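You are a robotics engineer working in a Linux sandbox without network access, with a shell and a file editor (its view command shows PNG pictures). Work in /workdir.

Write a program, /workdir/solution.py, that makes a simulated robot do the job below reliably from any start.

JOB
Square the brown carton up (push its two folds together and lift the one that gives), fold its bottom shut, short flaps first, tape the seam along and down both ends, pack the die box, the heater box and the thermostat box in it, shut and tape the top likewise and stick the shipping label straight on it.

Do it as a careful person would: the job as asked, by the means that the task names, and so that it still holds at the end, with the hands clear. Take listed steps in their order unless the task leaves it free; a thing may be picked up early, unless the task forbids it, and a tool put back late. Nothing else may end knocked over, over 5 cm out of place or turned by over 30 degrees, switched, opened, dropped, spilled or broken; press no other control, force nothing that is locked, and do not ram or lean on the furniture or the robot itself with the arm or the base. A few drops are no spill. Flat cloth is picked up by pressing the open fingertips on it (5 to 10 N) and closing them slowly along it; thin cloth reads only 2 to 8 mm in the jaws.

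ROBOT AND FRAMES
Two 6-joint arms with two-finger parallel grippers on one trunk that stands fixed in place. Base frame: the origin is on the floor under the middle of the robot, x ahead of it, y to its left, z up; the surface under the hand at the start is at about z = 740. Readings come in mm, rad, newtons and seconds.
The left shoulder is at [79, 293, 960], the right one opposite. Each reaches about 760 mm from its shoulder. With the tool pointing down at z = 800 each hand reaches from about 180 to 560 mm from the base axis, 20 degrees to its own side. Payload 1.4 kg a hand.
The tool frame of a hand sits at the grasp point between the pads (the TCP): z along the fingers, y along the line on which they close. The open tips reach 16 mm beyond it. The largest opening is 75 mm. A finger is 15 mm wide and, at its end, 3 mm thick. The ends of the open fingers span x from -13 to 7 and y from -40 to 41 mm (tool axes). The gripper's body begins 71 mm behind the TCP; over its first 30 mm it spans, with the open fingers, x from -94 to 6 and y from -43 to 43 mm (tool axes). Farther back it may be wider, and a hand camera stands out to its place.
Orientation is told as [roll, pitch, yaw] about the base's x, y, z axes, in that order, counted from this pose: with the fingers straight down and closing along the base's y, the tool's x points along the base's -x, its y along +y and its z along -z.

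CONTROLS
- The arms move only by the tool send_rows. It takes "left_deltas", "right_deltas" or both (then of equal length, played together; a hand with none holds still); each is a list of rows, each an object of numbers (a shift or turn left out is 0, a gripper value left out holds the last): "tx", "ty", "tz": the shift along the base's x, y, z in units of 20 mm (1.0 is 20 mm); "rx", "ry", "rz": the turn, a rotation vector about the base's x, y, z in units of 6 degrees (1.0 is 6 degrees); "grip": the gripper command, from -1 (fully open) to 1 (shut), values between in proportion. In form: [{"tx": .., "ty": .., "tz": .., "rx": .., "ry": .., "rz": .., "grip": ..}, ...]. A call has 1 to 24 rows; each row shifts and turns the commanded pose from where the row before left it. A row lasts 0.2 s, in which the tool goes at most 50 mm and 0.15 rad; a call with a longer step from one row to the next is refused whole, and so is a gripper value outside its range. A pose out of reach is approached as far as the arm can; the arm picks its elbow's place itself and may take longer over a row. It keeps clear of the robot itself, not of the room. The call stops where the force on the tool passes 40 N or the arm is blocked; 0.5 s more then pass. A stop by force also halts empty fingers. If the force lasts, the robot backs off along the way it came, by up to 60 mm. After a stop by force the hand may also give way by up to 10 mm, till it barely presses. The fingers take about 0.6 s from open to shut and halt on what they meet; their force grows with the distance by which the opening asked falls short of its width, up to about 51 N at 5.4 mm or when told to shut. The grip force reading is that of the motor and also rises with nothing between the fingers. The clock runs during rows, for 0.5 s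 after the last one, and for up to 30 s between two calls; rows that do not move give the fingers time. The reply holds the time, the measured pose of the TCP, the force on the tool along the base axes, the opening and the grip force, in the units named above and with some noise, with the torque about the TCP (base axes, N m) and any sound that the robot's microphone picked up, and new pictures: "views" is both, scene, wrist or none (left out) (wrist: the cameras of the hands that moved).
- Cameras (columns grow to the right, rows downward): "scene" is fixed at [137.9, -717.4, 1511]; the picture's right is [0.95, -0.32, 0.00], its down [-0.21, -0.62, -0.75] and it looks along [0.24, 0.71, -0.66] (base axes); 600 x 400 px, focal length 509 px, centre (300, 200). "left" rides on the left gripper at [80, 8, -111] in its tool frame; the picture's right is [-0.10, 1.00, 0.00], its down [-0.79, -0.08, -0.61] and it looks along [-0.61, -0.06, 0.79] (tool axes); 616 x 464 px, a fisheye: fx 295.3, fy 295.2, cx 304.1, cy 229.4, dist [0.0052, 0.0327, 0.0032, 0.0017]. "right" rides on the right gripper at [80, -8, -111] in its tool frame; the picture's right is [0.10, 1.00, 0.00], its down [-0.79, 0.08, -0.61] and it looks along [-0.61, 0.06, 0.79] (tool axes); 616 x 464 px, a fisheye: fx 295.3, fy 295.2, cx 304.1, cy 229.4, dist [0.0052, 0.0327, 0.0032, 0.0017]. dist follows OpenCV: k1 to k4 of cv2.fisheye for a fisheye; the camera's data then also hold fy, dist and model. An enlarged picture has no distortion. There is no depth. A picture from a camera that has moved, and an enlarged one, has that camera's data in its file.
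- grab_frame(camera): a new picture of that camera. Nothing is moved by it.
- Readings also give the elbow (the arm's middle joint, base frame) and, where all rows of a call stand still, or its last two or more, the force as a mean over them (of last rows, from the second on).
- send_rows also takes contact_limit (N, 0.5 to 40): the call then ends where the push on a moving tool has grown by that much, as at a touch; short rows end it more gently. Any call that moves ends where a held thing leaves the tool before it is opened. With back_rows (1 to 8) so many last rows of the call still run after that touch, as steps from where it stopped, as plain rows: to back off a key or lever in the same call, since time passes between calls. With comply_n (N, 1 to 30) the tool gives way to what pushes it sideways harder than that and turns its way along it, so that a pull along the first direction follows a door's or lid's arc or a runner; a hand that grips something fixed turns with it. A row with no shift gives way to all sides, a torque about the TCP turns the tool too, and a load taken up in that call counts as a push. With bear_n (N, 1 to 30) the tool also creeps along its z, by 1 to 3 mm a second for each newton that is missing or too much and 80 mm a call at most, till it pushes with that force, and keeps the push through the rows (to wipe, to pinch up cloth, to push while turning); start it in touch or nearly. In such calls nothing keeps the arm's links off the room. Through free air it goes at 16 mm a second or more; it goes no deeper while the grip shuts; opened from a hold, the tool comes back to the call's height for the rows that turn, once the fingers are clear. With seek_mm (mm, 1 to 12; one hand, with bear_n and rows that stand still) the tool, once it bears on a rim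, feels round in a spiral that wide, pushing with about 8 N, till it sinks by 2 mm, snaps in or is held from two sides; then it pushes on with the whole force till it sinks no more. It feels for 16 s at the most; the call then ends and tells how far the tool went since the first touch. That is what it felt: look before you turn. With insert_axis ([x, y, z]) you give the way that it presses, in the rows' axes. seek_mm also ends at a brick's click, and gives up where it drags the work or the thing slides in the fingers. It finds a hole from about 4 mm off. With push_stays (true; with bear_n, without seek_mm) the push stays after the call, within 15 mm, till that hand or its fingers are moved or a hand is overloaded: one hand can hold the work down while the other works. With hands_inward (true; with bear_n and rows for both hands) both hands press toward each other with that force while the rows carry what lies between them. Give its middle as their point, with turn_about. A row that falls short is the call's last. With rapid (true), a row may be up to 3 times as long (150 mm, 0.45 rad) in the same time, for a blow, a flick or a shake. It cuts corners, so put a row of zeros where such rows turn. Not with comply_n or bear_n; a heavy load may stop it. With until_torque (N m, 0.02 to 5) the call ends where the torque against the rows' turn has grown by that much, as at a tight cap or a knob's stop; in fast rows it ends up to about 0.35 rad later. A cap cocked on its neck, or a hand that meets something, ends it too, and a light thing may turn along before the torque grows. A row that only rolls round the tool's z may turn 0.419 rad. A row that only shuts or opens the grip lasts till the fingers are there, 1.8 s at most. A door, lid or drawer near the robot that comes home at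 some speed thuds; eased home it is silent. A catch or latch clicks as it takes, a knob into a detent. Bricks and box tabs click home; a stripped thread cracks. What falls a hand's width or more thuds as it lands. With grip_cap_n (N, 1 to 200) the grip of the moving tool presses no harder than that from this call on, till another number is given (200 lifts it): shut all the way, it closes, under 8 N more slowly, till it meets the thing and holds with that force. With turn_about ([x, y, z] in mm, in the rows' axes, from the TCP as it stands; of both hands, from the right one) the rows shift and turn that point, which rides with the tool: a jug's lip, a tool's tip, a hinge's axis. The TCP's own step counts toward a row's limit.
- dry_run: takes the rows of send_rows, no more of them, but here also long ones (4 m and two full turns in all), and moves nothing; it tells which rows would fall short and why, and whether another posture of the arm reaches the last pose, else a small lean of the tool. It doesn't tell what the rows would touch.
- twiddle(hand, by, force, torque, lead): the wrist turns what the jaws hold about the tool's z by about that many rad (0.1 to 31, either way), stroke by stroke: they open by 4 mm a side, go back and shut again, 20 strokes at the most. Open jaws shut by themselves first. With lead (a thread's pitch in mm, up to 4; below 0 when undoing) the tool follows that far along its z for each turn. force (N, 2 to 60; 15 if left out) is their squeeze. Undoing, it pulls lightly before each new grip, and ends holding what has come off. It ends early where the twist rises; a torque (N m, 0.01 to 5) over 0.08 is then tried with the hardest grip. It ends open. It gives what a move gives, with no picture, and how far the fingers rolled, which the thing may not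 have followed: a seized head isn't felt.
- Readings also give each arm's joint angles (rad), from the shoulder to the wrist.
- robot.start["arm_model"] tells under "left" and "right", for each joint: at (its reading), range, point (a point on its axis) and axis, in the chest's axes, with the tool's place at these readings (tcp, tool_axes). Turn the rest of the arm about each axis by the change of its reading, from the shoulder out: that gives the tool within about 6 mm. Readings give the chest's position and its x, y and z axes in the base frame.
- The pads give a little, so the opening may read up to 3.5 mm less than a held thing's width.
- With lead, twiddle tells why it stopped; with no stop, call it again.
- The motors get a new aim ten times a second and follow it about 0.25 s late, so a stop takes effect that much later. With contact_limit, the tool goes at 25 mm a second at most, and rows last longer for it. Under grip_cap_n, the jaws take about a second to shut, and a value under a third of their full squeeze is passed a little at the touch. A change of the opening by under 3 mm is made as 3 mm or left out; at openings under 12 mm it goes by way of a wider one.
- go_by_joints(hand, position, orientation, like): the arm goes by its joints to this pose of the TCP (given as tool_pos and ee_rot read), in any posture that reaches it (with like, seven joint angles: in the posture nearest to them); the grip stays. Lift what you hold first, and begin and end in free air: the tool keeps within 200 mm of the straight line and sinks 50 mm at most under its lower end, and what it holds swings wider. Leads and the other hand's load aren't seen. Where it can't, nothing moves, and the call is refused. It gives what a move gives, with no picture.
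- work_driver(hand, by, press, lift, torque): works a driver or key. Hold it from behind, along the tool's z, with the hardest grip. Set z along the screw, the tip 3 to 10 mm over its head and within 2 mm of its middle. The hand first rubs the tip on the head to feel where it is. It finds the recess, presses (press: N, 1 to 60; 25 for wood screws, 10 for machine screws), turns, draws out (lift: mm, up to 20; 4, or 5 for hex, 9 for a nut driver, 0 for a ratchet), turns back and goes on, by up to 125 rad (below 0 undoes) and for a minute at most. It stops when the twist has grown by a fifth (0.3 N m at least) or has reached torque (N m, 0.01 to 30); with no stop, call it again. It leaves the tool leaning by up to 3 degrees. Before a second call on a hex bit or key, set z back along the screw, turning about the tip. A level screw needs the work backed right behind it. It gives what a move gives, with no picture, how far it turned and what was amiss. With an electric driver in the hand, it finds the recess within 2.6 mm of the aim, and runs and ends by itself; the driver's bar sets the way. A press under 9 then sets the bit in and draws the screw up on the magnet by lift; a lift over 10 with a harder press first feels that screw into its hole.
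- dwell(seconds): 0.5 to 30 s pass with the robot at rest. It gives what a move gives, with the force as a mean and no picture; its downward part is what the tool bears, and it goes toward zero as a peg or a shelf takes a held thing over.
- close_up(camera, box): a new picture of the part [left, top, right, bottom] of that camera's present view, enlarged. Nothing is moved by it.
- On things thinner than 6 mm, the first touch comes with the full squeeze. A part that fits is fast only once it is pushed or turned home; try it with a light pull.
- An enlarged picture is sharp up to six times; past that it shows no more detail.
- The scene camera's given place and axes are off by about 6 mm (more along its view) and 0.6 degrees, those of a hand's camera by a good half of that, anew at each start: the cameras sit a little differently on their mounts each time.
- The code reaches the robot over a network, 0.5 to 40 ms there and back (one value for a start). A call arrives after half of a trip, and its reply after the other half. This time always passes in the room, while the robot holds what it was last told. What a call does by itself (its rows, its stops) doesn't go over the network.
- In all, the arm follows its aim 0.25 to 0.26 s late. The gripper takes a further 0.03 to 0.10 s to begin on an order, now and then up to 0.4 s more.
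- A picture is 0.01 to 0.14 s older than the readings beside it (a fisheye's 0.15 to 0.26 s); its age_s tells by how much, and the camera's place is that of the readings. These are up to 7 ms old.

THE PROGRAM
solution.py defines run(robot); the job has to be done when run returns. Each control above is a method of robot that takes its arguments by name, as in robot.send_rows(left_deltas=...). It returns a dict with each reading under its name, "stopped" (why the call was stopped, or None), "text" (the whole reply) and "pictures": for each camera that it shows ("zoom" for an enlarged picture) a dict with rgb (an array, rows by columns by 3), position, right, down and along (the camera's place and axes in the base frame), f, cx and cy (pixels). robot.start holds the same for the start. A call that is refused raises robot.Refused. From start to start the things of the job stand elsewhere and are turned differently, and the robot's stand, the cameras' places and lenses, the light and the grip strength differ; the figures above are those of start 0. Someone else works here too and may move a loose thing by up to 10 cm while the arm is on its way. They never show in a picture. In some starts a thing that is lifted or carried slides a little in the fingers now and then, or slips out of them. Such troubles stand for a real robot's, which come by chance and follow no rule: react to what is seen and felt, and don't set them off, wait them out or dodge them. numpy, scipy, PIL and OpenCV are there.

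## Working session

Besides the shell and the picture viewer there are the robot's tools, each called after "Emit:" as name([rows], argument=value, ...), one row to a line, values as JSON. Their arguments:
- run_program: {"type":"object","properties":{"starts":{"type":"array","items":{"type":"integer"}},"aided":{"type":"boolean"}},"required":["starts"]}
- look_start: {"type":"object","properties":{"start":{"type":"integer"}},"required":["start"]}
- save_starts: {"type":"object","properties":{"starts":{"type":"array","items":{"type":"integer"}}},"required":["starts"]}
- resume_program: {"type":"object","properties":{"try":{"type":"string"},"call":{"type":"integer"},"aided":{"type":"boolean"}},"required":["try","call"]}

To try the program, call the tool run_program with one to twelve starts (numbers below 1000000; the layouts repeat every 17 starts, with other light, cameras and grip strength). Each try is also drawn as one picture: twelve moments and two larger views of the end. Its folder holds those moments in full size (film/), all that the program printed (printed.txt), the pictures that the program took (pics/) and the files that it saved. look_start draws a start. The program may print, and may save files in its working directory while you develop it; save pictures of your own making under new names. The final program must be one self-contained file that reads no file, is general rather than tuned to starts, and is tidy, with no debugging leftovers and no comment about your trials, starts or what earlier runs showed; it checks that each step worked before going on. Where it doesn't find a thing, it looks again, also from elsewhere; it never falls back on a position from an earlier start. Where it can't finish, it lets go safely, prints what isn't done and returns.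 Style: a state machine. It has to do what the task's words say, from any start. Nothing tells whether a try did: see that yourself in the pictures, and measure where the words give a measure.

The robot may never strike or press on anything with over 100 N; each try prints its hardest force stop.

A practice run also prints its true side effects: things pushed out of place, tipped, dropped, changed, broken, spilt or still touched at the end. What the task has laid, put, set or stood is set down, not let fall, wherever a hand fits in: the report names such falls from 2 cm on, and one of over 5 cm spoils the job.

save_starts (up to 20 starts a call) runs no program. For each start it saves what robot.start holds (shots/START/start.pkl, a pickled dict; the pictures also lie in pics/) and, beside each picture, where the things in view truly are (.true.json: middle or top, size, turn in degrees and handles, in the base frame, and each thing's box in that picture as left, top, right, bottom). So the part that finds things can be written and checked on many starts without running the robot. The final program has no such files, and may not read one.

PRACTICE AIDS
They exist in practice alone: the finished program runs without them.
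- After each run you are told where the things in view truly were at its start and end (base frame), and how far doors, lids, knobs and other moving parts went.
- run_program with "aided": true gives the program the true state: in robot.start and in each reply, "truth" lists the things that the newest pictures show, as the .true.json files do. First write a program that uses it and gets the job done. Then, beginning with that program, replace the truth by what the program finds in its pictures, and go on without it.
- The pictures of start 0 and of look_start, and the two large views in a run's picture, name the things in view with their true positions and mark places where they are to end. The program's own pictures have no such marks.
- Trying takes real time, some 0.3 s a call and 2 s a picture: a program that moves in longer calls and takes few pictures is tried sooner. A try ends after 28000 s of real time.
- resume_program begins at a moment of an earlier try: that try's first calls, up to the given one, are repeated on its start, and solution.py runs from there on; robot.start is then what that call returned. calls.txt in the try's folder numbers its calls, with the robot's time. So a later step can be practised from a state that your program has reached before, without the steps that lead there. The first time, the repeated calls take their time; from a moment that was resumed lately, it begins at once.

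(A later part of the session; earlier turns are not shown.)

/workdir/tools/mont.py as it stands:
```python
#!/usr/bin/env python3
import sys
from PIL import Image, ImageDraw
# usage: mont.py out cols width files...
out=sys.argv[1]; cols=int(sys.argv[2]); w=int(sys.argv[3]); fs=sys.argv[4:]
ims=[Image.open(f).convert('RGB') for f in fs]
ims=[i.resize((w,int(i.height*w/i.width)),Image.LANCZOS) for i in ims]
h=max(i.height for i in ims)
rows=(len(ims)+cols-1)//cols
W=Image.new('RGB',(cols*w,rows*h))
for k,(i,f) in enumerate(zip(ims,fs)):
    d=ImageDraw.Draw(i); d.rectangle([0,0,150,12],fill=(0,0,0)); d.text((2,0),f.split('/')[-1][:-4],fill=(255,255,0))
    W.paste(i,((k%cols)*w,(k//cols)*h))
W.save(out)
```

```bash
cd /workdir && cat dev/lib.py; for f in e12_stood e15 e17 e18 e20 e25; do echo "#### $f"; cat dev/$f.py; done
```

```text
def carton(b):
    c = b.T['brown carton']; C = V(*c['centre']); C[2]=740
    return C, rz(c['yaw'])@EX, rz(c['yaw'])@EY, c['yaw']
def drag(b, C1, yaw1):
    C,u,v,yaw=carton(b)
    def pts(s,out,z,F=0):
        c=C+s*(C1-C); y=yaw+s*(yaw1-yaw); uu=rz(y)@EX; R=rz(y+90)@DOWN; vv=rz(y)@EY
        return Goal(c-(104+out[0])*uu+z[0]*EZ,rot(vv,-10)@R,1,push=F*uu), Goal(c+(244+out[1])*uu+z[1]*EZ,rot(vv,10)@R,1,push=-F*uu)
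    def go(ps,**kw): b.move(left=[p[0] for p in ps],right=[p[1] for p in ps],**kw)
    go([pts(0,(10,10),(80,80)),pts(0,(10,10),(25,25))],settle=2)
    go([pts(0,(10,10),(-4,-4))],speed=60); b.show('down')
    z=V(*[b.where(h)[2]-740 for h in HANDS])
    go([pts(0,(10,10),z),pts(0,(-10,-10),z)],speed=30); b.show('touch')
    o=((C-104*u-b.where('left'))@u,(b.where('right')-C-244*u)@u); print(o)
    go([pts(0,o,z,3),pts(0,o,z,6)],speed=40); b.show('squeezed')
    go([pts(0,o,z+18,6)]+[pts(s,o,z+18,6) for s in (0.33,0.67,1)],speed=60); b.show('carried'); cstate(b,cam='scene',walls=True)
    go([pts(1,o,z+4,6),pts(1,o,z+4),pts(1,(10,10),z+6),pts(1,(12,12),(40,40))],speed=60); cstate(b,f'want {C1} {yaw1}',cam='scene',walls=True)
def square(b, top=100, h=8, F=16):
    C,u,v,yaw=carton(b)
    R0 = rz(yaw+90)@DOWN
    RL = rot(v,-28)@R0; RR = rot(v,25)@R0
    L = C - 100*u; Rr = C + 240*u
    b.move(left=Goal(L-12*u+25*EZ,RL,1), right=Goal(Rr+18*u+25*EZ,RR,1),settle=2)
    b.move(left=Goal(L-12*u-4*EZ), right=Goal(Rr+18*u-4*EZ),speed=60); b.show('down')
    zr=b.where('right')[2]+0.32*b.now['right_contact_force'][2]
    dn=-7*EZ; Rr[2]=zr+h
    b.move(left=Goal(push=dn), right=Goal(Rr+12*u),speed=40); b.settle(['right'],0.7); b.show('near')
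    L=b.where('left'); Rr=L+346*u; Rr[2]=zr+h
    b.move(right=Goal(Rr-18*u),speed=25); b.show('touch')
    P0=b.where('right'); print('span',(P0-b.where('left'))@u)
    if (P0-b.where('left'))@u<336: raise Trouble('over')
    b.move(left=[Goal(push=(F-4)*u*k/4+dn) for k in (1,2,3,4)], right=[Goal(P0,push=-F*u*k/4) for k in (1.5,2,3,4)],speed=50); b.show('push')
    H = P0-140*(cosd(2)*u+sind(2)*EZ)
    for a,F in ((8,16),(15,16),(25,12),(40,4),(55,2),(70,2),(85,2),(top,2)):
        P = H+140*(cosd(a)*u+sind(a)*EZ); d=unit(P-L)
        b.move(left=Goal(R=rot(v,-max(28,a-60))@R0,push=max(0,F-4)*d+dn), right=Goal(P,rot(v,25+min(a,40)*0.3)@R0,push=-F*d),speed=60)
        if a in (8,15,25,55,85,top): b.show(f'a{a} chord {norm(b.where("right")-b.where("left")):.1f}'); cstate(b,cam='scene',walls=True)
        if a==25 and b.T['left wall']['now']<10: raise Trouble('flat')
    return C,u,v,H,L
def chuck(a,x0,be=-30):
    return frame(cosd(be)*a-sind(be)*x0,x=cosd(be)*x0+sind(be)*a)
HEEL=(-7,0,16)
TCP=(0,0,0)
def standing(b):
    F,K,L,R=[V(*b.T[n]['centre']) for n in ('brown carton','back wall','left wall','right wall')]
    O=(L+R)/2; u=unit((R-L)*V(1,1,0)); v=np.cross(EZ,u)
    return O,u,v
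def tilted(u,v,lat,pitch):
    # fingers closing along u; lat>0: pointing toward +u; pitch>0: pointing toward +v
    z=unit(-EZ+math.tan(math.radians(lat))*u+math.tan(math.radians(pitch))*v)
    return frame(z,y=-u)
def boxpose(b):
    O,_,_=standing(b); u=rz(b.T['brown carton']['yaw'])@EX
    return O,u,np.cross(EZ,u)
def poke(b,h,P,n,lat,pitch=15):
    # fingers closing along n, pointing toward n by lat, and away from the shoulder by pitch
    r=unit((P-b.arm[h].base)*V(1,1,0)); w=np.cross(EZ,n); w=w if w@r>0 else -w
    z=unit(-EZ+math.tan(math.radians(lat))*n+math.tan(math.radians(pitch))*w)
    return frame(z,y=np.cross(EZ,w))
def swing(b,O1,yaw1,dz=20,F=6):
    b.pic('scene'); O,u,v=boxpose(b); yaw=heading(u); O1=V(O1[0],O1[1],O[2])
    def pts(s,out,z,F=0):
        c=O+s*(O1-O)+z*EZ; uu=rz(yaw+s*(yaw1-yaw))@EX; vv=np.cross(EZ,uu)
        return Goal(c-(106+out)*uu,tilted(uu,vv,30,10),1,push=F*uu), Goal(c+(106+out)*uu,tilted(uu,vv,-28,22),1,push=-F*uu)
    def go(ps,**kw): b.move(left=[p[0] for p in ps],right=[p[1] for p in ps],**kw)
    go([pts(0,25,110),pts(0,20,dz)],settle=2)
    go([pts(0,0,dz,2),pts(0,0,dz,F)],speed=40); b.show('squeezed')
    go([pts(0,0,dz+12,F)]+[pts(s,0,dz+12,F) for s in (0.33,0.67,1)],speed=60,turn=25); b.show('carried'); cstate(b,cam='scene',walls=True)
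    go([pts(1,0,dz-1,F),pts(1,0,dz-1),pts(1,20,dz),pts(1,25,110)],speed=80); cstate(b,f'want {O1} {yaw1}',cam='scene',walls=True)
LO=np.array([-2.583,-1.536,0.035,-1.536,0.035,-2.059]); HI=np.array([3.019,2.059,3.054,1.536,3.107,2.059])
def aik(h,p,R):
    s=1 if h=='left' else -1
    x,z=R[:,0],R[:,2]
    W=p-166.35*z-44*x
    base=V(60,300*s,960)
    az=math.atan2(W[1]-base[1],W[0]-base[0]); r=V(math.cos(az),math.sin(az),0); l=V(-r[1],r[0],0)
    q5=math.acos(np.clip(-s*(z@l),-1,1)); P=math.atan2(z@r,z[2])
    if P<-1.0: P+=2*math.pi
    d=math.sin(P)*r+math.cos(P)*EZ; k=math.cos(P)*r-math.sin(P)*EZ
    w4=W-74*d; a=(w4-base)@r-20; b=w4[2]-base[2]
    L1,L2,off=264.0,math.hypot(60,245),math.atan2(60,245)
    c=(a*a+b*b-L1*L1-L2*L2)/(2*L1*L2)
    e=math.acos(np.clip(c,-1,1))
    q2=math.atan2(a,b)-math.atan2(L2*math.sin(e),L1+L2*math.cos(e)); q3=e+off
    q6=-s*math.atan2(np.cross(k,x)@z,k@x)
    q=V(-s*az,q2,q3,P-q2-q3,q5,q6)
    m=np.degrees(np.minimum(q-LO,HI-q)); 
    m[2]=min(m[2],math.degrees(e)-15) if c<1 else -(math.hypot(a,b)-L1-L2)-15
    return q,m.min()
def poke(b,h,Ps,n,lat,want=15):
    r=unit((Ps[0]-b.arm[h].base)*V(1,1,0)); w=np.cross(EZ,n); w=w if w@r>0 else -w
    best=None
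    for pitch in range(5,50,5):
        R=frame(unit(-EZ+math.tan(math.radians(lat))*n+math.tan(math.radians(pitch))*w),y=np.cross(EZ,w))
        m=min(aik(h,P-TIP*R[:,2],R)[1] for P in Ps)
        if best is None or m>best[0]: best=(m,R,pitch)
        if m>=want and pitch>=15: break
    print('poke',h,best[2],round(best[0]))
    return best[1]
def gunR(n,t,phi):
    u=cosd(phi)*n+sind(phi)*t; v=sind(phi)*n-cosd(phi)*t
    return np.column_stack([u,v,np.cross(u,v)])
GP=V(-62,-19,-4); GAM=33
RG=rot(EY,-GAM)@rz(180)@DOWN
ROLLER=RG.T@(V(141,-50,0)-GP)
def gstate(b):
    g=b.T.get('red tape gun'); print('   gun',g and {k:v for k,v in g.items() if k not in('name','box')}, [x['name'] for x in b.newest if 'tape' in x['name']])
def look(b,p,w=90):
    if not hasattr(b,'sc'): b.sc=b.pic('scene')
    uv=project(b.sc,p); b.zoom('scene',[uv[0]-w,uv[1]-w*2/3,uv[0]+w,uv[1]+w*2/3])
def learn(b,h,gain=0.8,rigid=None,point=(0,0,TIP)):
    arm=b.arm[h]; q=arm.q; err=q-b.joints(h)
    if rigid is not None:
        p,R,pts,ax=arm.fk(q); J=arm.levers(p+R@V(*point),pts,ax).T
        w=(J.T@rigid)/arm.STIFFNESS
        err=err-w*(rigid@J@err)/(rigid@J@w)
    arm.bias=getattr(arm,'bias',np.zeros(6))+gain*err
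def troller(b):
    g=b.T['red tape gun']; c=V(*g['centre']); d=unit(V(*g['handles'][0])-c)
    tl=g['tilt']; w=None
    w0=rz(g['yaw']-90)@EX; w=unit(sind(tl)*w0+cosd(tl)*EZ); w=unit(w-d*(w@d))
    u=rot(w,-11.5)@(-d); v=np.cross(w,u)
    return c+141*u-50*v
def tipR(n,side,lat,pitch,twist):
    w=side*np.cross(EZ,n)
    z=unit(-EZ+math.tan(math.radians(lat))*n+math.tan(math.radians(pitch))*w)
    return frame(z,y=np.cross(EZ,w))@rz(twist)
def lean(h,spots,side,lats=(30,38,46)):
    best=None
    for lat in lats:
        for pitch in range(-10,55,10):
            for twist in (0,-25,25):
                m=min(aik(h,P-TIP*tipR(n,side,lat,pitch,twist)[:,2],tipR(n,side,lat,pitch,twist))[1] for P,n in spots)
                sc=min(m,28)-0.1*(lat-30)-0.05*abs(pitch-10)-0.08*abs(twist)
                if best is None or sc>best[0]: best=(sc,m,(side,lat,pitch,twist))
    print('lean',h,round(best[1]),best[2])
    return best[2]
class Clamp:
    def __init__(s,b,half,path):
        s.b=b; s.half=half
        s.L=lean('left',[(M-half*rz(a)@EX,rz(a)@EX) for M,a in path],1)
        s.R=lean('right',[(M+half*rz(a)@EX,-rz(a)@EX) for M,a in path],-1)
    def goals(s,M,a,out=0,F=None,spin=0):
        n=rz(a)@EX; Q=rot(n,spin)
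        return (Goal(M-(s.half+out)*n,Q@tipR(n,*s.L),1,push=None if F is None else F*n),
                Goal(M+(s.half+out)*n,Q@tipR(-n,*s.R),1,push=None if F is None else -F*n))
    def go(s,steps,**kw):
        ps=[s.goals(*x) for x in steps]
        ok=s.b.move(left=[p[0] for p in ps],right=[p[1] for p in ps],**kw)
        if not ok: raise Trouble('stop')
def turn(b,O,a0,O1,a1,half,F=6,dz=20,lift=6):
    path=[(O+s*(O1-O)+dz*EZ,a0+s*(a1-a0)) for s in np.linspace(0,1,7)]
    c=Clamp(b,half,path+[(M+70*EZ,a) for M,a in (path[0],path[-1])])
    M=path[0][0]; c.go([(M+70*EZ,a0,25),(M,a0,18)],settle=3)
    c.go([(M,a0,0,2),(M,a0,0,F)],speed=40); b.show('squeezed')
    c.go([(M+lift*EZ,a,0,F) for M,a in path],speed=70,turn=30); b.show('carried')
    M=path[-1][0]; c.go([(M,a1,0,F),(M,a1,0,0),(M,a1,20),(M+70*EZ,a1,25)],speed=80); cstate(b,f'want {O1} {a1}',cam='scene',walls=True)
#### e12_stood
def over(b,S): pass
TCP=(0,0,0)
def stood(b,S):
    C,u,v,yaw=carton(b)
    du=(V(*b.T['back wall']['centre'])-C)@u
    xend=385; v0=-51; v1=(xend-C[0])+72; P1=v1-146; g=50
    def goal(ff,vh,zh,r=45,grip=None):
        f=-cosd(ff)*v+sind(ff)*EZ; z=-cosd(g)*f+sind(g)*u
        return Goal(C+(du-10)*u+vh*v+zh*EZ+r*f,frame(z,x=-(cosd(g)*u+sind(g)*f)),grip,point=TCP)
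    b.move(right=Goal(V(380,-380,950),DOWN))
    b.move(left=[goal(25,v0,133,120,-1),goal(25,v0,133,45)],settle=3); b.show('around'); cfull(b); b.pic('left')
    b.move(left=[goal(25,v0,143,45,1)],hold=4); b.show('pinched'); cfull(b)
    for ff,vh,zh in ((45,v0-10,200),(70,P1,240),(80,P1+77,212),(88,v1,172)):
        b.move(left=goal(ff,vh,zh),speed=60,turn=25); b.show(f'ff{ff}',['left']); cfull(b)
    b.move(left=[goal(88,v1,172,45,0)],hold=3); b.move(left=[goal(88,v1,172,120)]); cfull(b)
def run(robot): stages(robot,over,stood)
#### e15
def stood(b,S): pass
def shorts(b,S):
    for me,other,s in (('left','right',1),('right','left',-1)):
        b.pic('scene')
        O,u,v=standing(b); print(O,u)
        H=O+47*EZ-s*101*u; n=s*u
        def g(d,z,a=None,F=0):
            return Goal(H+d*n+z*EZ,tilted(u,v,s*22,15),1,push=None if a is None else F*(cosd(a)*n-sind(a)*EZ))
        def back(d,z,F=0): return Goal(O+47*EZ+(104+d)*n+z*EZ,tilted(u,v,-s*25,15),1,push=-F*n)
        b.move(**{me:[g(-25,110),g(-22,60)],other:[back(25,110),back(25,-14),back(4,-14)]},settle=3); b.show('ready'); cstate(b,cam='scene')
        for d,z,a,F in ((-2,60,0,2),(20,57,20,4),(41,44,45,4),(52,22,70,4),(53,2,90,4),(51,-15,90,4),(50,-30,90,4),(48,-45,90,4)):
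            b.move(**{me:g(d,z,a,F),other:back(4,-14,F*cosd(a)*0.7)},speed=60); b.show(f'd{d} z{z}'); cstate(b,cam='scene')
        b.move(**{me:[g(48,20),g(30,110)],other:[back(25,-14),back(25,110)]},speed=120); cstate(b,'free',cam='scene')
def run(robot): stages(robot,stood,shorts)
#### e17
def shorts(b,S): pass
def creep(b,S):
    def flap(tag,path,secs):
        b.pic('scene')
        O,u,v=standing(b); u=rz(b.T['brown carton']['yaw'])@EX; v=np.cross(EZ,u)
        def g(s,d,z,F=0): return Goal(O+47*EZ-s*101*u+d*s*u+z*EZ,tilted(u,v,s*15,10),1,push=-F*EZ)
        def both(*ks,**kw): b.move(left=[g(1,*k) for k in ks],right=[g(-1,*k) for k in ks],**kw)
        both((45,70),(48,40),settle=3)
        both(*path,speed=70); b.show(tag); cstate(b,'down',cam='scene')
        if secs: b.call('dwell',seconds=secs); cstate(b,'held',cam='scene')
        both((52,-10,3),(52,20,1),(45,70),speed=70); cstate(b,'free',cam='scene')
    P=[(52,10,4),(51,-15,4),(49,-30,4),(46,-47,4)]
    flap('a',P,0)
    flap('b',P,0)
    flap('c',P,25)
    b.call('dwell',seconds=20); cstate(b,'later',cam='scene')
    flap('d',P+[(36,-54,4),(28,-58,4)],0)
def run(robot): stages(robot,shorts,creep)
#### e18
def creep(b,S): pass
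def swung(b,S): swing(b,(400,-110),-35)
def longs(b,S):
    for me,other,s in (('right','left',1),('left','right',-1)):
        b.pic('scene')
        O,u,v=boxpose(b); print(O,u); n=s*v
        H=O+51*EZ-72*n
        Rm=poke(b,me,[H-30*n+100*EZ,H+53*n,H+20*n+100*EZ],n,22); Ro=poke(b,other,[O+100*n+150*EZ,O+76*n+37*EZ],-n,25)
        def g(d,z,a=None,F=0):
            return Goal(H+d*n+z*EZ,Rm,1,push=None if a is None else F*(cosd(a)*n-sind(a)*EZ))
        def back(d,z,F=0): return Goal(O+47*EZ+(76+d)*n+z*EZ,Ro,1,push=-F*n)
        b.move(**{me:[g(-30,110),g(-25,60)],other:[back(30,110),back(25,-10),back(3,-10)]},settle=3); b.show('ready'); cstate(b,cam='scene')
        for d,z,a,F in ((-4,60,0,2),(8,60,15,5),(20,57,25,6),(41,44,45,6),(52,22,70,6),(53,4,90,6),(53,2,90,9)):
            b.move(**{me:g(d,z,a,F),other:back(3,-10,F*cosd(a)*0.7)},speed=60); b.show(f'd{d} z{z}'); cstate(b,cam='scene')
        b.move(**{me:[g(50,22,70,2),g(35,50),g(20,110)],other:[back(25,-10),back(30,110)]},speed=80); cstate(b,'free',cam='scene')
def run(robot): stages(robot,creep,swung,longs)
#### e20
def gunup(b,S): pass
def held(b,S):
    b.arm['right'].load=(3.0,RG.T@(V(30,0,0)-GP))
    O,u,v=boxpose(b); T=O+53*EZ; t=-u
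    R=frame(sind(35)*u-cosd(35)*EZ,y=v)
    b.move(left=Goal(T+60*t+70*EZ,R,-0.85),settle=2); b.show('over')
    for z,F in ((38,0.5),(28,2),(18,4),(9,6),(3,7),(2,7)):
        b.move(left=Goal(T+60*t+z*EZ,push=-F*EZ),speed=50); b.show('press',['left']); cstate(b,cam='scene'); learn(b,'left')
    b.move(left=Goal(push=-12*EZ),hold=2); b.show('firm',['left']); cstate(b,cam='scene')
def taped(b,S):
    O,u,v=boxpose(b); T=O+53*EZ; t=-u; S['T']=T; S['t']=t
    p=T-160*t+40*EZ; Rr=gunR(-EZ,t,-15)@RG
    q,m=aik('right',p-Rr@ROLLER,Rr); print('margin',m)
    b.move(right=Goal(q=q,point=ROLLER),turn=25,speed=150); print(b.where('right',ROLLER),p)
    def go(a,z,push=None,phi=-15,**kw):
        ok=b.move(right=Goal(T+a*t+z*EZ,gunR(-EZ,t,phi)@RG,push=push,point=ROLLER),**kw)
        d=b.where('right',ROLLER)-T
        print(f'[{b.n}] want',a,z,'roller',V(d@t,d@v,d[2]),'F',b.now['right_contact_force'],'T',b.now['right_ft_torque'])
        if not ok: raise Trouble('stop')
    go(-150,-50); learn(b,'right'); go(-135,-50); look(b,T-100*t-20*EZ); gstate(b)
    go(-116,-50,3*t,speed=30,hold=3); look(b,T-100*t-20*EZ); gstate(b); cstate(b)
    go(-116,-25,3*t,speed=30); look(b,T-100*t-20*EZ); gstate(b)
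    go(-116,0,3*t,speed=30)
    go(-113,9,2*t-2*EZ,speed=30)
    go(-104,12,-5*EZ,speed=30); look(b,T-100*t-20*EZ)
    go(-60,12,-6*EZ,speed=30); look(b,T-80*t-20*EZ); gstate(b); cstate(b,cam='scene'); b.pic('right')
def run(robot): stages(robot,gunup,held,taped)
#### e25
def rules(b,S): pass
def up(b,S):
    b.arm['right'].load=(2.4,RG.T@(V(30,0,0)-GP))
    b.pic('scene'); O,u,v=boxpose(b); T=O+53*EZ; t=-u
    def go(a,z,push=None,phi=-15,see=0,fix=None,lat=0,**kw):
        ok=b.move(right=Goal(T+a*t+z*EZ+lat*v,gunR(-EZ,t,phi)@RG,push=push,point=ROLLER),**kw)
        d=b.where('right',ROLLER)-T; R=b.pose('right')[1]@(gunR(-EZ,t,phi)@RG).T; r=np.degrees(log_rot(R))
        o=f'[{b.n}] want {a} {z} {phi} roller {V(d@t,d@v,d[2])} rot {V(r@t,r@v,r[2])} F {V(*b.now["right_contact_force"]).round()}'
        if see:
            look(b,T-90*t-20*EZ,75)
            if 'red tape gun' in [x['name'] for x in b.newest]: d=troller(b)-T; o+=f' true {V(d@t,d@v,d[2])}'
            if 'brown carton' in b.T: d=boxpose(b)[0]-O; o+=f' carton {V(d@t,d@v)}'
        print(o)
        if fix is not None: b.steer('right',fix,ROLLER)
        if not ok: raise Trouble('stop')
    go(-140,40,speed=80); go(-140,40); go(-140,-40,speed=60); go(-130,-40,see=1,lat=3); go(-130,-40,lat=3)
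    R=frame(sind(35)*u-cosd(35)*EZ,y=v)
    b.move(left=[Goal(T+60*t+100*v+70*EZ,R,-0.85),Goal(T+50*t+40*EZ,R,-0.85)],settle=2); b.show('over',['left'])
    b.move(left=Goal(T+50*t+2*EZ,push=-2*EZ),speed=50); b.move(left=Goal(push=-10*EZ),hold=2); b.show('firm',['left'])
    for F in (0.5,2,4):
        go(-116,-40,F*t,speed=30,lat=3); go(-116,-28,F*t,speed=30,lat=3,fix=[t]); go(-116,-40,F*t,speed=30,see=1,lat=3,fix=[t])
    go(-130,-40,phi=10,speed=30,lat=3,settle=3)
    for F in (0.5,2,4):
        go(-116,-40,F*t,phi=10,speed=30,lat=3); go(-116,-28,F*t,phi=10,speed=30,lat=3,fix=[t]); go(-116,-40,F*t,phi=10,speed=30,see=1,lat=3,fix=[t])
    go(-116,0,4*t,phi=10,speed=30,lat=3); go(-130,20,phi=10,speed=30,lat=3); go(-60,80,phi=0,speed=80,see=1)
def run(robot): stages(robot,rules,up)
```

```bash
cd /workdir && for f in e19 e27 e28 e29 e30 e31 e33; do echo "#### $f"; cat dev/$f.py; done; grep -n -A40 "=== stand_up" runs/061_start7/log.txt | cut -c1-260 | head -30
```

```text
#### e19
def longs(b,S): pass
def gunup(b,S):
    b.pic('scene'); g=b.T['red tape gun']; gstate(b); c=V(*g['centre']); G=rz(g['yaw']); S['gun0']=(c,g['yaw'])
    P=c+G@GP
    b.move(left=Goal(V(330,100,1000),rot(EY,-30)@DOWN),right=[Goal(V(360,-330,1000),rot(EY,-20)@DOWN,-0.4),Goal(P+90*EZ,G@DOWN,-0.4,point=TCP)],settle=3)
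    b.move(right=Goal(P,point=TCP),speed=100,settle=2)
    b.move(right=Goal(grip=1),hold=4); b.show('grip',['right'])
    G2=rz(58); P2=c+G2@GP
    b.arm['right'].load=(4.5,DOWN.T@(V(30,0,0)-GP))
    b.move(right=[Goal(P+20*EZ,point=TCP),Goal(P2+20*EZ,G2@DOWN,point=TCP),Goal(P2,point=TCP)],speed=80,turn=25); b.show('turned',['right'])
    b.arm['right'].load=None
    b.move(right=Goal(grip=-0.4,point=TCP),hold=3)
    b.move(right=[Goal(P2+90*EZ,point=TCP),Goal(R=rz(-32)@DOWN,point=TCP),Goal(R=rz(-122)@DOWN,point=TCP)],turn=60)
    b.pic('scene'); g=b.T['red tape gun']; gstate(b); c=V(*g['centre']); G=rz(g['yaw']); P=c+G@GP; R=G@RG
    b.move(right=Goal(P-60*R[:,2],R,point=TCP),settle=3)
    b.move(right=Goal(P,point=TCP),speed=80,settle=2)
    b.move(right=Goal(grip=1),hold=4); b.show('grip',['right']); b.pic('right')
    b.arm['right'].load=(4.5,RG.T@(V(30,0,0)-GP))
    b.move(right=Goal(P+200*EZ,point=TCP),speed=120); b.show('lift',['right']); b.pic('scene'); gstate(b)
def held(b,S):
    O,u,v=boxpose(b); T=O+53*EZ; t=-u
    R=frame(u-EZ,y=v)
    p=T-150*t+40*EZ; Rr=gunR(-EZ,t,-45)@RG
    q,m=aik('right',p-Rr@ROLLER,Rr); print('margin',m,np.degrees(q),np.degrees(b.arm['right'].q))
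    b.move(right=Goal(q=q,point=ROLLER),turn=25,speed=150); b.pic('scene'); gstate(b); print(b.where('right',ROLLER),p)
    b.move(left=Goal(T+72*t+75*EZ,R,-0.75),settle=2); b.show('over')
    b.move(left=[Goal(T+72*t+40*EZ,push=-3*EZ),Goal(T+72*t+20*EZ,push=-12*EZ),Goal(T+72*t+3*EZ,push=-18*EZ)],speed=50); b.show('pressed'); cstate(b,cam='scene')
def taped(b,S):
    O,u,v=boxpose(b); T=O+53*EZ; t=-u; S['T']=T; S['t']=t
    def go(a,z,push=None,phi=-45,**kw):
        b.move(right=Goal(T+a*t+z*EZ,gunR(-EZ,t,phi)@RG,push=push,point=ROLLER),**kw)
        d=b.where('right',ROLLER)-T
        print(f'[{b.n}] want',a,z,'roller',V(d@t,d@v,d[2]),'F',b.now['right_contact_force'],'T',b.now['right_ft_torque'])
    go(-145,-55,settle=2); look(b,T-100*t-20*EZ); gstate(b)
    go(-116,-55,4*t,speed=30,hold=3); look(b,T-100*t-20*EZ); gstate(b); cstate(b)
    go(-116,-25,4*t,speed=30); look(b,T-100*t-20*EZ); gstate(b)
    go(-116,0,4*t,speed=30)
    go(-113,9,3*t-3*EZ,speed=30)
    go(-104,12,-5*EZ,speed=30); look(b,T-100*t-20*EZ)
    go(-50,12,-6*EZ,speed=30); look(b,T-60*t-20*EZ); gstate(b); cstate(b,cam='scene'); b.pic('left'); b.pic('right')
def run(robot): stages(robot,longs,gunup,held,taped)
#### e27
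def up(b,S): pass
def gundown(b,S):
    b.move(left=Goal(b.where('left')+60*EZ),speed=80); b.move(left=Goal(V(330,100,1000),rot(EY,-30)@DOWN))
    c,y0=S['gun0']; G=rz(58); P=c+G@GP; R=G@RG
    q,m=aik('right',P+150*EZ,R); print(m,np.degrees(q),np.degrees(b.arm['right'].q))
    b.move(right=Goal(q=q,point=TCP),turn=30,speed=150)
    b.move(right=Goal(P+15*EZ,R,point=TCP),speed=100,settle=3); b.move(right=Goal(P-2*EZ,R,point=TCP,push=0*EZ),speed=40); b.show('down',['right'])
    b.arm['right'].load=None
    b.move(right=Goal(grip=-0.4,point=TCP,push=0*EZ),hold=3); b.move(right=Goal(P-70*R[:,2],point=TCP)); b.pic('scene'); gstate(b)
    b.move(right=[Goal(P+150*EZ,rz(-60)@DOWN,point=TCP),Goal(V(400,-330,980),rot(EY,-20)@DOWN,1)],turn=60)
def swung(b,S):
    b.pic('scene'); O,u,v=boxpose(b)
    turn(b,O,heading(u),V(400,-140,O[2]),-135,104)
    O,u,v=boxpose(b)
    turn(b,O,heading(v),V(400,-140,O[2]),heading(v)-50,74)
    O,u,v=boxpose(b)
    turn(b,O,heading(v),V(400,-140,O[2]),-135,74)
    O,u,v=boxpose(b)
    turn(b,O,heading(-u),V(340,-140,O[2]),-90,104)
def over(b,S):
    O,u,v=boxpose(b); u=u if u[1]<0 else -u; v=np.cross(EZ,u); a=heading(u); O=O*V(1,1,0)+TABLE*EZ
    def arc(pivot,P,back):
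        return [(pivot+rot(u,-th)@(P-pivot)-back*th/90*v*0-3*EZ*(20<th<80),a) for th in range(0,91,10)]
    P=O-45*v+88*EZ; piv=O+74*v; path=arc(piv,P,0); print([p[0] for p in path])
    c=Clamp(b,104,path)
    c.go([(P+100*EZ,a,30),(P,a,18)],settle=3); c.go([(P,a,0,2),(P,a,0,7)],speed=40); b.show('squeezed')
    for k in (3,6,9):
        c.go([(M,a,0,7) for M,a in path[k-2:k+1]],speed=60); b.show('roll'); cfull(b)
    P=path[-1][0]; P1=P-290*v
    c.go([(P+8*EZ,a,0,7),(P1+8*EZ,a,0,7),(P1,a,0,7)],speed=80); b.show('back'); cfull(b)
    piv=piv-290*v+174*v; path=arc(piv,P1,0)
    for k in (3,6,9):
        c.go([(M,a,0,7) for M,a in path[k-2:k+1]],speed=60); b.show('roll'); cfull(b)
    P=path[-1][0]; c.go([(P,a,0,0),(P,a,20),(P+110*EZ,a,40)],speed=80); cfull(b)
def run(robot): stages(robot,up,gundown,swung,over)
#### e28
def swung(b,S): pass
def over(b,S):
    O,u,v=boxpose(b); u=u if u[1]<0 else -u; v=np.cross(EZ,u); a=heading(u); O=O*V(1,1,0)+TABLE*EZ
    piv=V(360,-140,TABLE)
    def arc(P0,rel,free):
        path=[]
        for th in range(0,91,10):
            P=piv+rot(u,-th)@rel; k=max(0,1-th/free)
            path.append((P+k*(P0-piv-rel)-4*EZ*(25<th<85),a))
        return path
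    P=O-45*v+90*EZ; p1=arc(P,-119*v+90*EZ,30); P1=p1[-1][0]-130*v; p2=arc(P1,-84*v+119*EZ,25)
    c=Clamp(b,106,p1+p2); F=6
    def st():
        for h in HANDS: b.steer(h,[u])
    c.go([(P+100*EZ,a,30),(P,a,18)],settle=3); c.go([(P,a,0,0),(P,a,-2,2),(P,a,-2,F)],speed=40); b.show('squeezed')
    for k in (3,6,9):
        c.go([(M,a,-2,F) for M,a in p1[k-2:k+1]],speed=60); b.show('roll'); cstate(b,cam='scene',walls=True); st()
    c.go([(P1,a,-2,F)],speed=80); b.show('back'); st()
    for k in (3,6,9):
        c.go([(M,a,-2,F) for M,a in p2[k-2:k+1]],speed=60); b.show('roll'); cstate(b,cam='scene',walls=True); st()
    P=p2[-1][0]; c.go([(P,a,0,0),(P,a,20),(P+130*EZ,a,50)],speed=80); cfull(b)
def placed(b,S):
    O,u,v=boxpose(b); u=u if u[1]<0 else -u
    turn(b,O,heading(u),V(365,-110,O[2]),-140,106,dz=10)
    b.move(right=Goal(V(330,-380,980),rot(EY,-10)@DOWN),left=Goal(V(330,150,980),rot(EY,-10)@DOWN)); cfull(b)
def run(robot): stages(robot,swung,over,placed)
#### e29
def over(b,S): pass
def upright(b,S):
    u=-rz(b.T['brown carton']['yaw'])@EX; v=np.cross(EZ,u); a=heading(u); O=V(*b.T['brown carton']['centre']); O[2]=TABLE
    piv=V(360,-140,TABLE)
    def arc(P0,rel,free):
        path=[]
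        for th in range(0,91,10):
            P=piv+rot(u,-th)@rel; k=max(0,1-th/free)
            path.append((P+k*(P0-piv-rel)-4*EZ*(35<th<85),a))
        return path
    P=O-38*v+32*EZ; P1=piv-91*v+32*EZ+20*v; p2=arc(P1,-91*v+32*EZ,30)
    c=Clamp(b,106,[(P,a)]+p2); F=5
    def st():
        for h in HANDS: b.steer(h,[u])
    c.go([(P+150*EZ,a,30),(P,a,18)],settle=3); c.go([(P,a,0,0),(P,a,-2,2),(P,a,-2,F)],speed=40); b.show('squeezed')
    c.go([(P1,a,-2,F)],speed=80); b.show('back'); st()
    for k in (3,6,9):
        c.go([(M,a,-2,F) for M,a in p2[k-2:k+1]],speed=60); b.show('roll'); cstate(b,cam='scene',walls=True); st()
    P=p2[-1][0]; c.go([(P,a,0,0),(P,a,20),(P+130*EZ,a,50)],speed=80); cfull(b)
def placed(b,S):
    O,u,v=boxpose(b); u=u if u[1]<0 else -u
    turn(b,O,heading(u),V(365,-110,O[2]),-140,106,dz=10,F=5)
    b.move(right=Goal(V(330,-380,980),rot(EY,-10)@DOWN),left=Goal(V(330,150,980),rot(EY,-10)@DOWN)); cfull(b)
def run(robot): stages(robot,over,upright,placed)
#### e30
def placed(b,S): pass
def gripv(gap): return 1-2*gap/75
def packed(b,S):
    for name,sg,a,w,tilt in (('die box',1,36,30,9),('thermostat box',-1,-60,34,9),('heater box',-1,-36,-25,0)):
        b.pic('scene'); O,u,v=boxpose(b); u=u if u[0]>0 else -u; f=-np.cross(EZ,u); O[2]=748
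        t=b.T[name]; c=V(*t['centre']); L,W,H=t['size']; print(name,t['size'],t['yaw'])
        top=c*V(1,1,0)+(TABLE+H-4)*EZ
        def axes(xh): return frame(-cosd(22)*EZ+sind(22)*xh,x=xh)
        R=max((axes(rz(t['yaw']+k)@EX) for k in (0,180)),key=lambda R:aik('left',top,R)[1])
        b.move(left=Goal(top+90*EZ,R,-1,point=TCP),turn=60); b.move(left=Goal(top+30*EZ,point=TCP),settle=2)
        b.move(left=Goal(top,point=TCP),speed=80); b.show('at',['left'])
        b.move(left=Goal(grip=1,point=TCP,push=0*EZ),hold=5,cap=14); b.show(f"grip {b.now['left_gripper_force']}",['left'])
        b.move(left=Goal(top+60*EZ,point=TCP),speed=100); b.show('lift',['left']); print(b.arm['left'].sag*1e3); b.pic('left'); print(b.T[name]['centre'],b.T[name]['tilt'])
        R0=axes(sg*u); Rt=lambda k:rot(np.cross(f,EZ),k)@R0
        hi=O+sg*28*u+(172+H+15)*EZ
        print([round(aik('left',p,R)[1]) for p,R in ((hi,Rt(25)),(hi,Rt(15)),(hi-100*EZ,Rt(10)),(O+a*u+w*f+H*EZ,Rt(tilt)))])
        k=next(k for k in range(5,45,5) if aik('left',hi,Rt(k))[1]>8)
        b.move(left=[Goal(V(top[0],top[1],hi[2]-30),point=TCP)]); q=aik('left',hi-100*f+10*EZ,Rt(k))[0]
        b.move(left=[Goal(q=q,point=TCP),Goal(hi,Rt(k),point=TCP)],settle=2,turn=50); b.show('over',['left']); b.pic('left')
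        b.move(left=Goal(O+sg*28*u+0.3*w*f+(H+55)*EZ,Rt(max(tilt,6)),point=TCP),speed=100); b.show('in',['left']); cstate(b,cam='scene')
        b.move(left=[Goal(O+a*u+w*f+(H+50)*EZ,Rt(tilt),point=TCP),Goal(O+a*u+w*f+(H+4)*EZ,point=TCP,push=0*EZ)],speed=60); b.show('down',['left']); b.pic('left'); print(b.T[name]['centre'],b.T[name]['tilt'])
        b.move(left=Goal(grip=gripv(W+8),point=TCP,push=0*EZ),hold=3)
        b.move(left=[Goal(O+a*u+w*f+(H+40)*EZ,point=TCP),Goal(O+sg*28*u+0.3*w*f+(H+70)*EZ,Rt(max(tilt,6)),point=TCP),Goal(hi-20*EZ,Rt(k),point=TCP)],speed=120); b.pic('left')
        d=V(*b.T[name]['centre'])-O; print('placed',V(d@u,d@f,d[2]),b.T[name]['tilt']); cstate(b,cam='scene')
        b.move(left=Goal(q=aik('left',V(330,130,980),rot(EY,-10)@DOWN)[0]),turn=60)
def run(robot): stages(robot,placed,packed)
#### e31
def gundown(b,S): pass
def gripv(gap): return 1-2*gap/75
def lstate(b,tag):
    print(f'[{b.n}]',tag,[{k:v for k,v in t.items() if k not in('name','box')} for t in b.newest if t['name']=='shipping label'])
def jaw(d,e,s): return frame(cosd(e)*d-sind(e)*EZ,x=s*np.cross(EZ,d))
def peeled(b,S):
    b.pic('scene'); t=b.T['shipping label']; c=V(*t['centre']); d=rz(t['yaw'])@EY; P=c-(57-15)*d
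    for s in (1,-1): print([(e,round(aik('left',P-TIP*jaw(d,e,s)[:,2],jaw(d,e,s))[1])) for e in range(10,70,5)])
    s=1; e=next(e for e in range(10,70,5) if aik('left',P-30*d-TIP*jaw(d,e,s)[:,2],jaw(d,e,s))[1]>8); R=jaw(d,e,s); S['s']=s; S['e']=e
    b.move(left=Goal(q=aik('left',P-70*d+90*EZ,R)[0],grip=gripv(26)),turn=50); b.move(left=Goal(P-35*d,R),settle=2); b.show('before',['left']); b.pic('left')
    b.move(left=Goal(P),speed=50,settle=2); b.show('at',['left']); b.pic('left'); look(b,c,60)
    b.move(left=Goal(grip=1,push=0*EZ),hold=4); b.show('grip',['left']); b.pic('left'); look(b,c,60); lstate(b,'')
    for k in (1,2,3):
        b.move(left=Goal(P+25*k*EZ),speed=40); b.show('up',['left']); b.pic('left'); look(b,c+15*k*EZ,70); lstate(b,'')
    b.move(left=Goal(P+160*EZ),speed=80); b.show('up',['left']); b.pic('left'); look(b,c+140*EZ,70); lstate(b,'')
def run(robot): stages(robot,gundown,peeled)
#### e33
def peeled(b,S): pass
def gripv(gap): return 1-2*gap/75
def lstate(b,tag):
    print(f'[{b.n}]',tag,[{k:v for k,v in t.items() if k not in('name','box','size')} for t in b.newest if t['name']=='shipping label'])
def jaw(d,e,s): return frame(cosd(e)*d-sind(e)*EZ,x=s*np.cross(EZ,d))
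def laid(b,S):
    b.pic('scene'); O,u,v=boxpose(b); T=O+53*EZ; d=u; s=S['s']; R=jaw(d,32,s); print(T)
    P=lambda a:T+57*d-101*(cosd(a)*d-sind(a)*EZ)
    def see(tag,pic=True):
        b.show(tag)
        if pic: look(b,T,90); lstate(b,tag)
    b.move(left=[Goal(b.where('left')+50*EZ),Goal(P(46)+35*EZ,R)],speed=120,settle=2)
    b.move(left=[Goal(P(a)) for a in (44,35,25,15,10)],speed=40); see('10')
    Rr=frame(unit(-EZ-0.45*d+0.4*v),y=d)
    Q=T+36*d
    b.move(right=[Goal(Q+120*EZ-60*v,Rr,1),Goal(Q+25*EZ)],settle=3); b.move(right=[Goal(Q,push=-1*EZ),Goal(Q,push=-8*EZ)],speed=40); see('pin')
    b.move(left=Goal(grip=gripv(22),push=0*EZ),hold=3); b.move(left=Goal(P(8)-4*d,push=0*EZ)); see('open'); b.pic('left')
    for k in (12,24,36,50):
        b.move(left=Goal(P(8)-k*d,push=0*EZ),speed=25); see(f'back{k}')
    b.pic('left')
    b.move(left=Goal(P(4)-90*d+50*EZ),speed=60); see('away'); b.pic('left')
    b.move(right=Goal(Q+20*EZ),speed=60)
    for a in (0,-38):
        b.move(right=[Goal(T+a*d+30*EZ),Goal(T+a*d,push=-1*EZ),Goal(T+a*d,push=-7*EZ)],speed=50,hold=2); b.move(right=Goal(T+a*d+30*EZ))
    b.move(right=Goal(T-150*v+80*EZ)); see('done'); b.pic('left')
def run(robot): stages(robot,peeled,laid)
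76:=== stand_up call 66 t129
77-[67] t131 make_way:622<locate:1039<locate:1542<stand_up:1484<step:1300 | r [ 373 -286 1228] e[-3.9 1.2 4.9] r1 F[ 0 0 -2] g0
78-[68] pic scene C[391,-71,742]y-86t0 lw=82
79-   LOCATE carton x=[389. -86. -86.  86.   0.   0.   0.   0.] err=[-2.7 -5.9  0.4] moved 31
80-[69] t135 clamp:1121<hang_carton:1196<stand_up:1485<step:1300<logged:1 | l [339 41 916] e[2.1 0.8 1.7] r1 F[ 2 -2 1] g0 | r [ 356 -220 908] e[-1.1 -0.6 -5.6] r2 F[-0 1 2] g0
81-[70] pic left C[391,-71,742]y-86t0 lw=82
82-[71] pic right C[391,-71,742]y-86t0 lw=82
83-   RECHECK carton x=[391. -84. -85.  82.   0.   0.   0.   0.] err=[-0.8 -3.2  0.2] m0.91 s0.72 n251
84-[73] t137 clamp:1123<hang_carton:1196<stand_up:1485<step:1300<logged:1 | l [341 32 814] e[ 3.4 -2 0.7] r1 F[-2 2 1] g0 | r [ 360 -213 814] e[3.4 0.1 0.4] r0 F[-3 0 1] g0
85-[74] t138 clamp:1123<hang_carton:1196<stand_up:1485<step:1300<logged:1 | l [338 34 814] e[ 0.1 0.1 -0.2] r0 F[-2 1 -0] g0 | r [ 358 -213 815] e[1.8 0.1 0.9] r0 F[ 2 -1 -1] g0
86-[74] t138 clamp:1123<hang_carton:1196<stand_up:1485<step:1300<logged:1 | l [338 34 814] e[ 0.1 0.1 -0.2] r0 F[-2 1 -0] g0 | r [ 358 -213 815] e[1.8 0.1 0.9] r0 F[ 2 -1 -1] g0
87-[75] t140 clamp:1127<hang_carton:1196<stand_up:1485<step:1300<logged:1 | l [341 15 813] e[ 1.8 4 -1 ] r1 F[-2 3 0] g0 | r [ 360 -194 817] e[ 5.1 -3.7 3.3] r1 F[ 3 -2 -1] g0
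88-[76] t141 clamp:1128<hang_carton:1196<stand_up:1485<step:1300<logged:1 | l [341 13 817] e[ 2 -3.3 3.6] r1 F[ 0 3 -1] g0 | r [ 356 -193 818] e[1 1.9 4.2] r1 F[ 3 -4 -2] g0
89-[77] t144 clamp:1131<hang_carton:1196<stand_up:1485<step:1300<logged:1 | l [379 -26 932] e[ 2 -6.4 2.6] r2 F[-4 7 -1] g0 | r [ 393 -225 933] e[-0.4 5.7 3.6] r2 F[ 0 -4 -1] g0
90-TROUBLE the carton isn't between the fingers ['stand_up:1485', 'hang_carton:1196', 'clamp:1132', 'check:1119', 'expect:25']
91:=== stand_up call 77 t144
92-[78] pic scene C[330,-111,857]y-80t62 lw=69
93-[79] t147 make_way:622<locate:1039<locate:1542<stand_up:1484<step:1300 | l [ 588 56 1087] e[ 3.3 -23 20.4] r5 F[-1 0 -1] g0
94-[80] pic scene C[350,-79,861]y-93t90 lw=76
95-[81] t149 peek:1014<locate:1039<locate:1542<stand_up:1484<step:1300<lo | r [341 -91 976] e[-6.4 21.1 18.5] r7 F[-2 -1 -1] g0
96-[82] pic right C[368,16,861]y-104t90 lw=76
97-[83] pic right C[368,16,861]y-104t90 lw=76
98-[84] t153 peek:1014<locate:1039<locate:1542<stand_up:1484<step:1300<lo | l [321 -2 917] e[ 7.3 -7.7 5.2] r2 F[ 2 -1 1] g0
99-[85] pic left C[329,31,847]y-90t62 lw=77
100-[86] t156 peek:1014<locate:1039<locate:1542<stand_up:1484<step:1300<lo | l [362 8 926] e[-3.8 -3.6 -5.9] r1 F[-4 1 -1] g0
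101-[87] pic left C[360,31,858]y-90t77 lw=77
102-[88] pic scene C[360,31,858]y-90t77 lw=77
103-TROUBLE can't find the carton ['stand_up:1484', 'locate:1542', 'locate:1043']
104:=== stand_up call 88 t156
105-[89] t159 make_way:622<locate:1039<locate:1542<stand_up:1484<step:1300 | l [ 482 169 1151] e[-5.4 22.5 -9.2] r3 F[ 0 0 -2] g0 | r [ 376 -323 1220] e[ 0.1 -21 -0.9] r8 F[-1 2 -2] g0
```

```bash
cd /workdir && ls runs/050_start7 runs/050_start7/pics | head -40; ls runs/053_start7/pics | tail -5; ls runs/057_start7/pics | tail; grep -n "TROUBLE" -B3 runs/061_start3/log.txt | cut -c1-300 | head -12; grep -n "TROUBLE" runs/061_start11/log.txt | cut -c1-200; ls runs/061_start11/pics | head -30; ls pics
```

```text
runs/050_start7:
calls.txt
film
film.png
pics
printed.txt
solution.py

runs/050_start7/pics:
000_left.json
000_left.png
000_right.json
000_right.png
000_scene.json
000_scene.png
487_scene.png
492_scene.json
492_scene.png
494_scene.json
494_scene.png
468_left.json
468_left.png
470_zoom.json
470_zoom.png
471_left.json
471_left.png
479_zoom.json
479_zoom.png
480_left.json
480_left.png
60-[49] t80 clamp:1123<shift_carton:1185<square_up:1430<step:1300<logged | l [423 -24 764] e[-0.9 1.1 -0.7] r0 F[-0 0 0] g0 | r [ 215 -323 766] e[ 2.2 -0.9 1.4] r1 F[ 1 -1 -0] g0
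61-[50] TEXT ["right hand out of reach, approached as far as the arm can: row 4 (row 4: the arm would meet the robot's body; short by 6.0 mm and 0.0 rad)"]
62-[50] t82 clamp:1125<shift_carton:1185<square_up:1430<step:1300<logged | l [424 -27 742] e[0 0 0] r0 F[-1 2 9] g0 | r [ 209 -321 744] e[0 0 0] r0 F[ 1 -2 7] g0
63:TROUBLE the left and right hand was stopped: out of reach ['square_up:1430', 'shift_carton:1185', 'clamp:1125', 'go:1116', 'move:1520', 'move:342', 'send:376']
--
68-   LOCATE carton x=[ 318. -174. -125.    2.    0.    0.    0.    0.] err=[-1.7  3.8  0. ] moved 4
69-[54] TEXT ["right hand out of reach, approached as far as the arm can: row 1 (row 1: the arm would meet the robot's body; short by 5.0 mm and 0.017 rad)"]
70-[54] t87 clamp:1121<shift_carton:1185<square_up:1430<step:1300<logged | l [416 -15 803] e[0 0 0] r0 F[-1 1 -2] g0 | r [ 208 -332 809] e[0 0 0] r0 F[ 1 -2 -1] g0
71:TROUBLE the left and right hand was stopped: out of reach ['square_up:1430', 'shift_carton:1185', 'clamp:1121', 'approach:593', 'travel:575', 'move:1520', 'move:342', 'send:376']
--
76-[57] t90 clamp:1121<shift_carton:1185<square_up:1430<step:1300<logged | l [427 -17 828] e[ 0.6 3.6 18.3] r1 F[-2 1 -0] g0
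77-[58] TEXT ["right hand out of reach, approached as far as the arm can: row 9 (row 9: the arm would meet the robot's body; short by 6.0 mm and 0.017 rad)"]
22:TROUBLE can't find the die box ['survey:1314', 'survey:979']
44:TROUBLE can't find the die box ['survey:1314', 'survey:979']
66:TROUBLE can't find the die box ['survey:1314', 'survey:979']
88:TROUBLE can't find the die box ['survey:1314', 'survey:979']
000_left.json
000_left.png
000_right.json
000_right.png
000_scene.json
000_scene.png
002_scene.json
002_scene.png
005_left.json
005_left.png
006_right.json
006_right.png
008_left.json
008_left.png
009_right.json
009_right.png
012_left.json
012_left.png
013_right.json
013_right.png
016_left.json
016_left.png
017_right.json
017_right.png
019_left.json
019_left.png
020_right.json
020_right.png
023_left.json
023_left.png
m.png
m1.png
m2.png
```

```bash
cd /workdir && ls runs/049_start7/pics runs/051_start7/pics | grep png | tr '\n' ' '; python3 tools/mont.py pics/m.png 3 500 runs/061_start11/pics/{002_scene,005_left,016_left}.png runs/049_start7/pics/$(ls runs/049_start7/pics | grep zoom.png | tail -1) runs/053_start7/pics/487_scene.png runs/057_start7/pics/479_zoom.png
```

```text
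351_zoom.png 352_scene.png 357_scene.png 358_zoom.png 369_zoom.png 374_zoom.png 378_zoom.png 386_zoom.png 390_zoom.png 395_zoom.png 399_zoom.png 400_zoom.png 411_scene.png 414_scene.png 423_scene.png 431_scene.png 439_scene.png 447_scene.png 453_scene.png 455_scene.png 457_scene.png 
```

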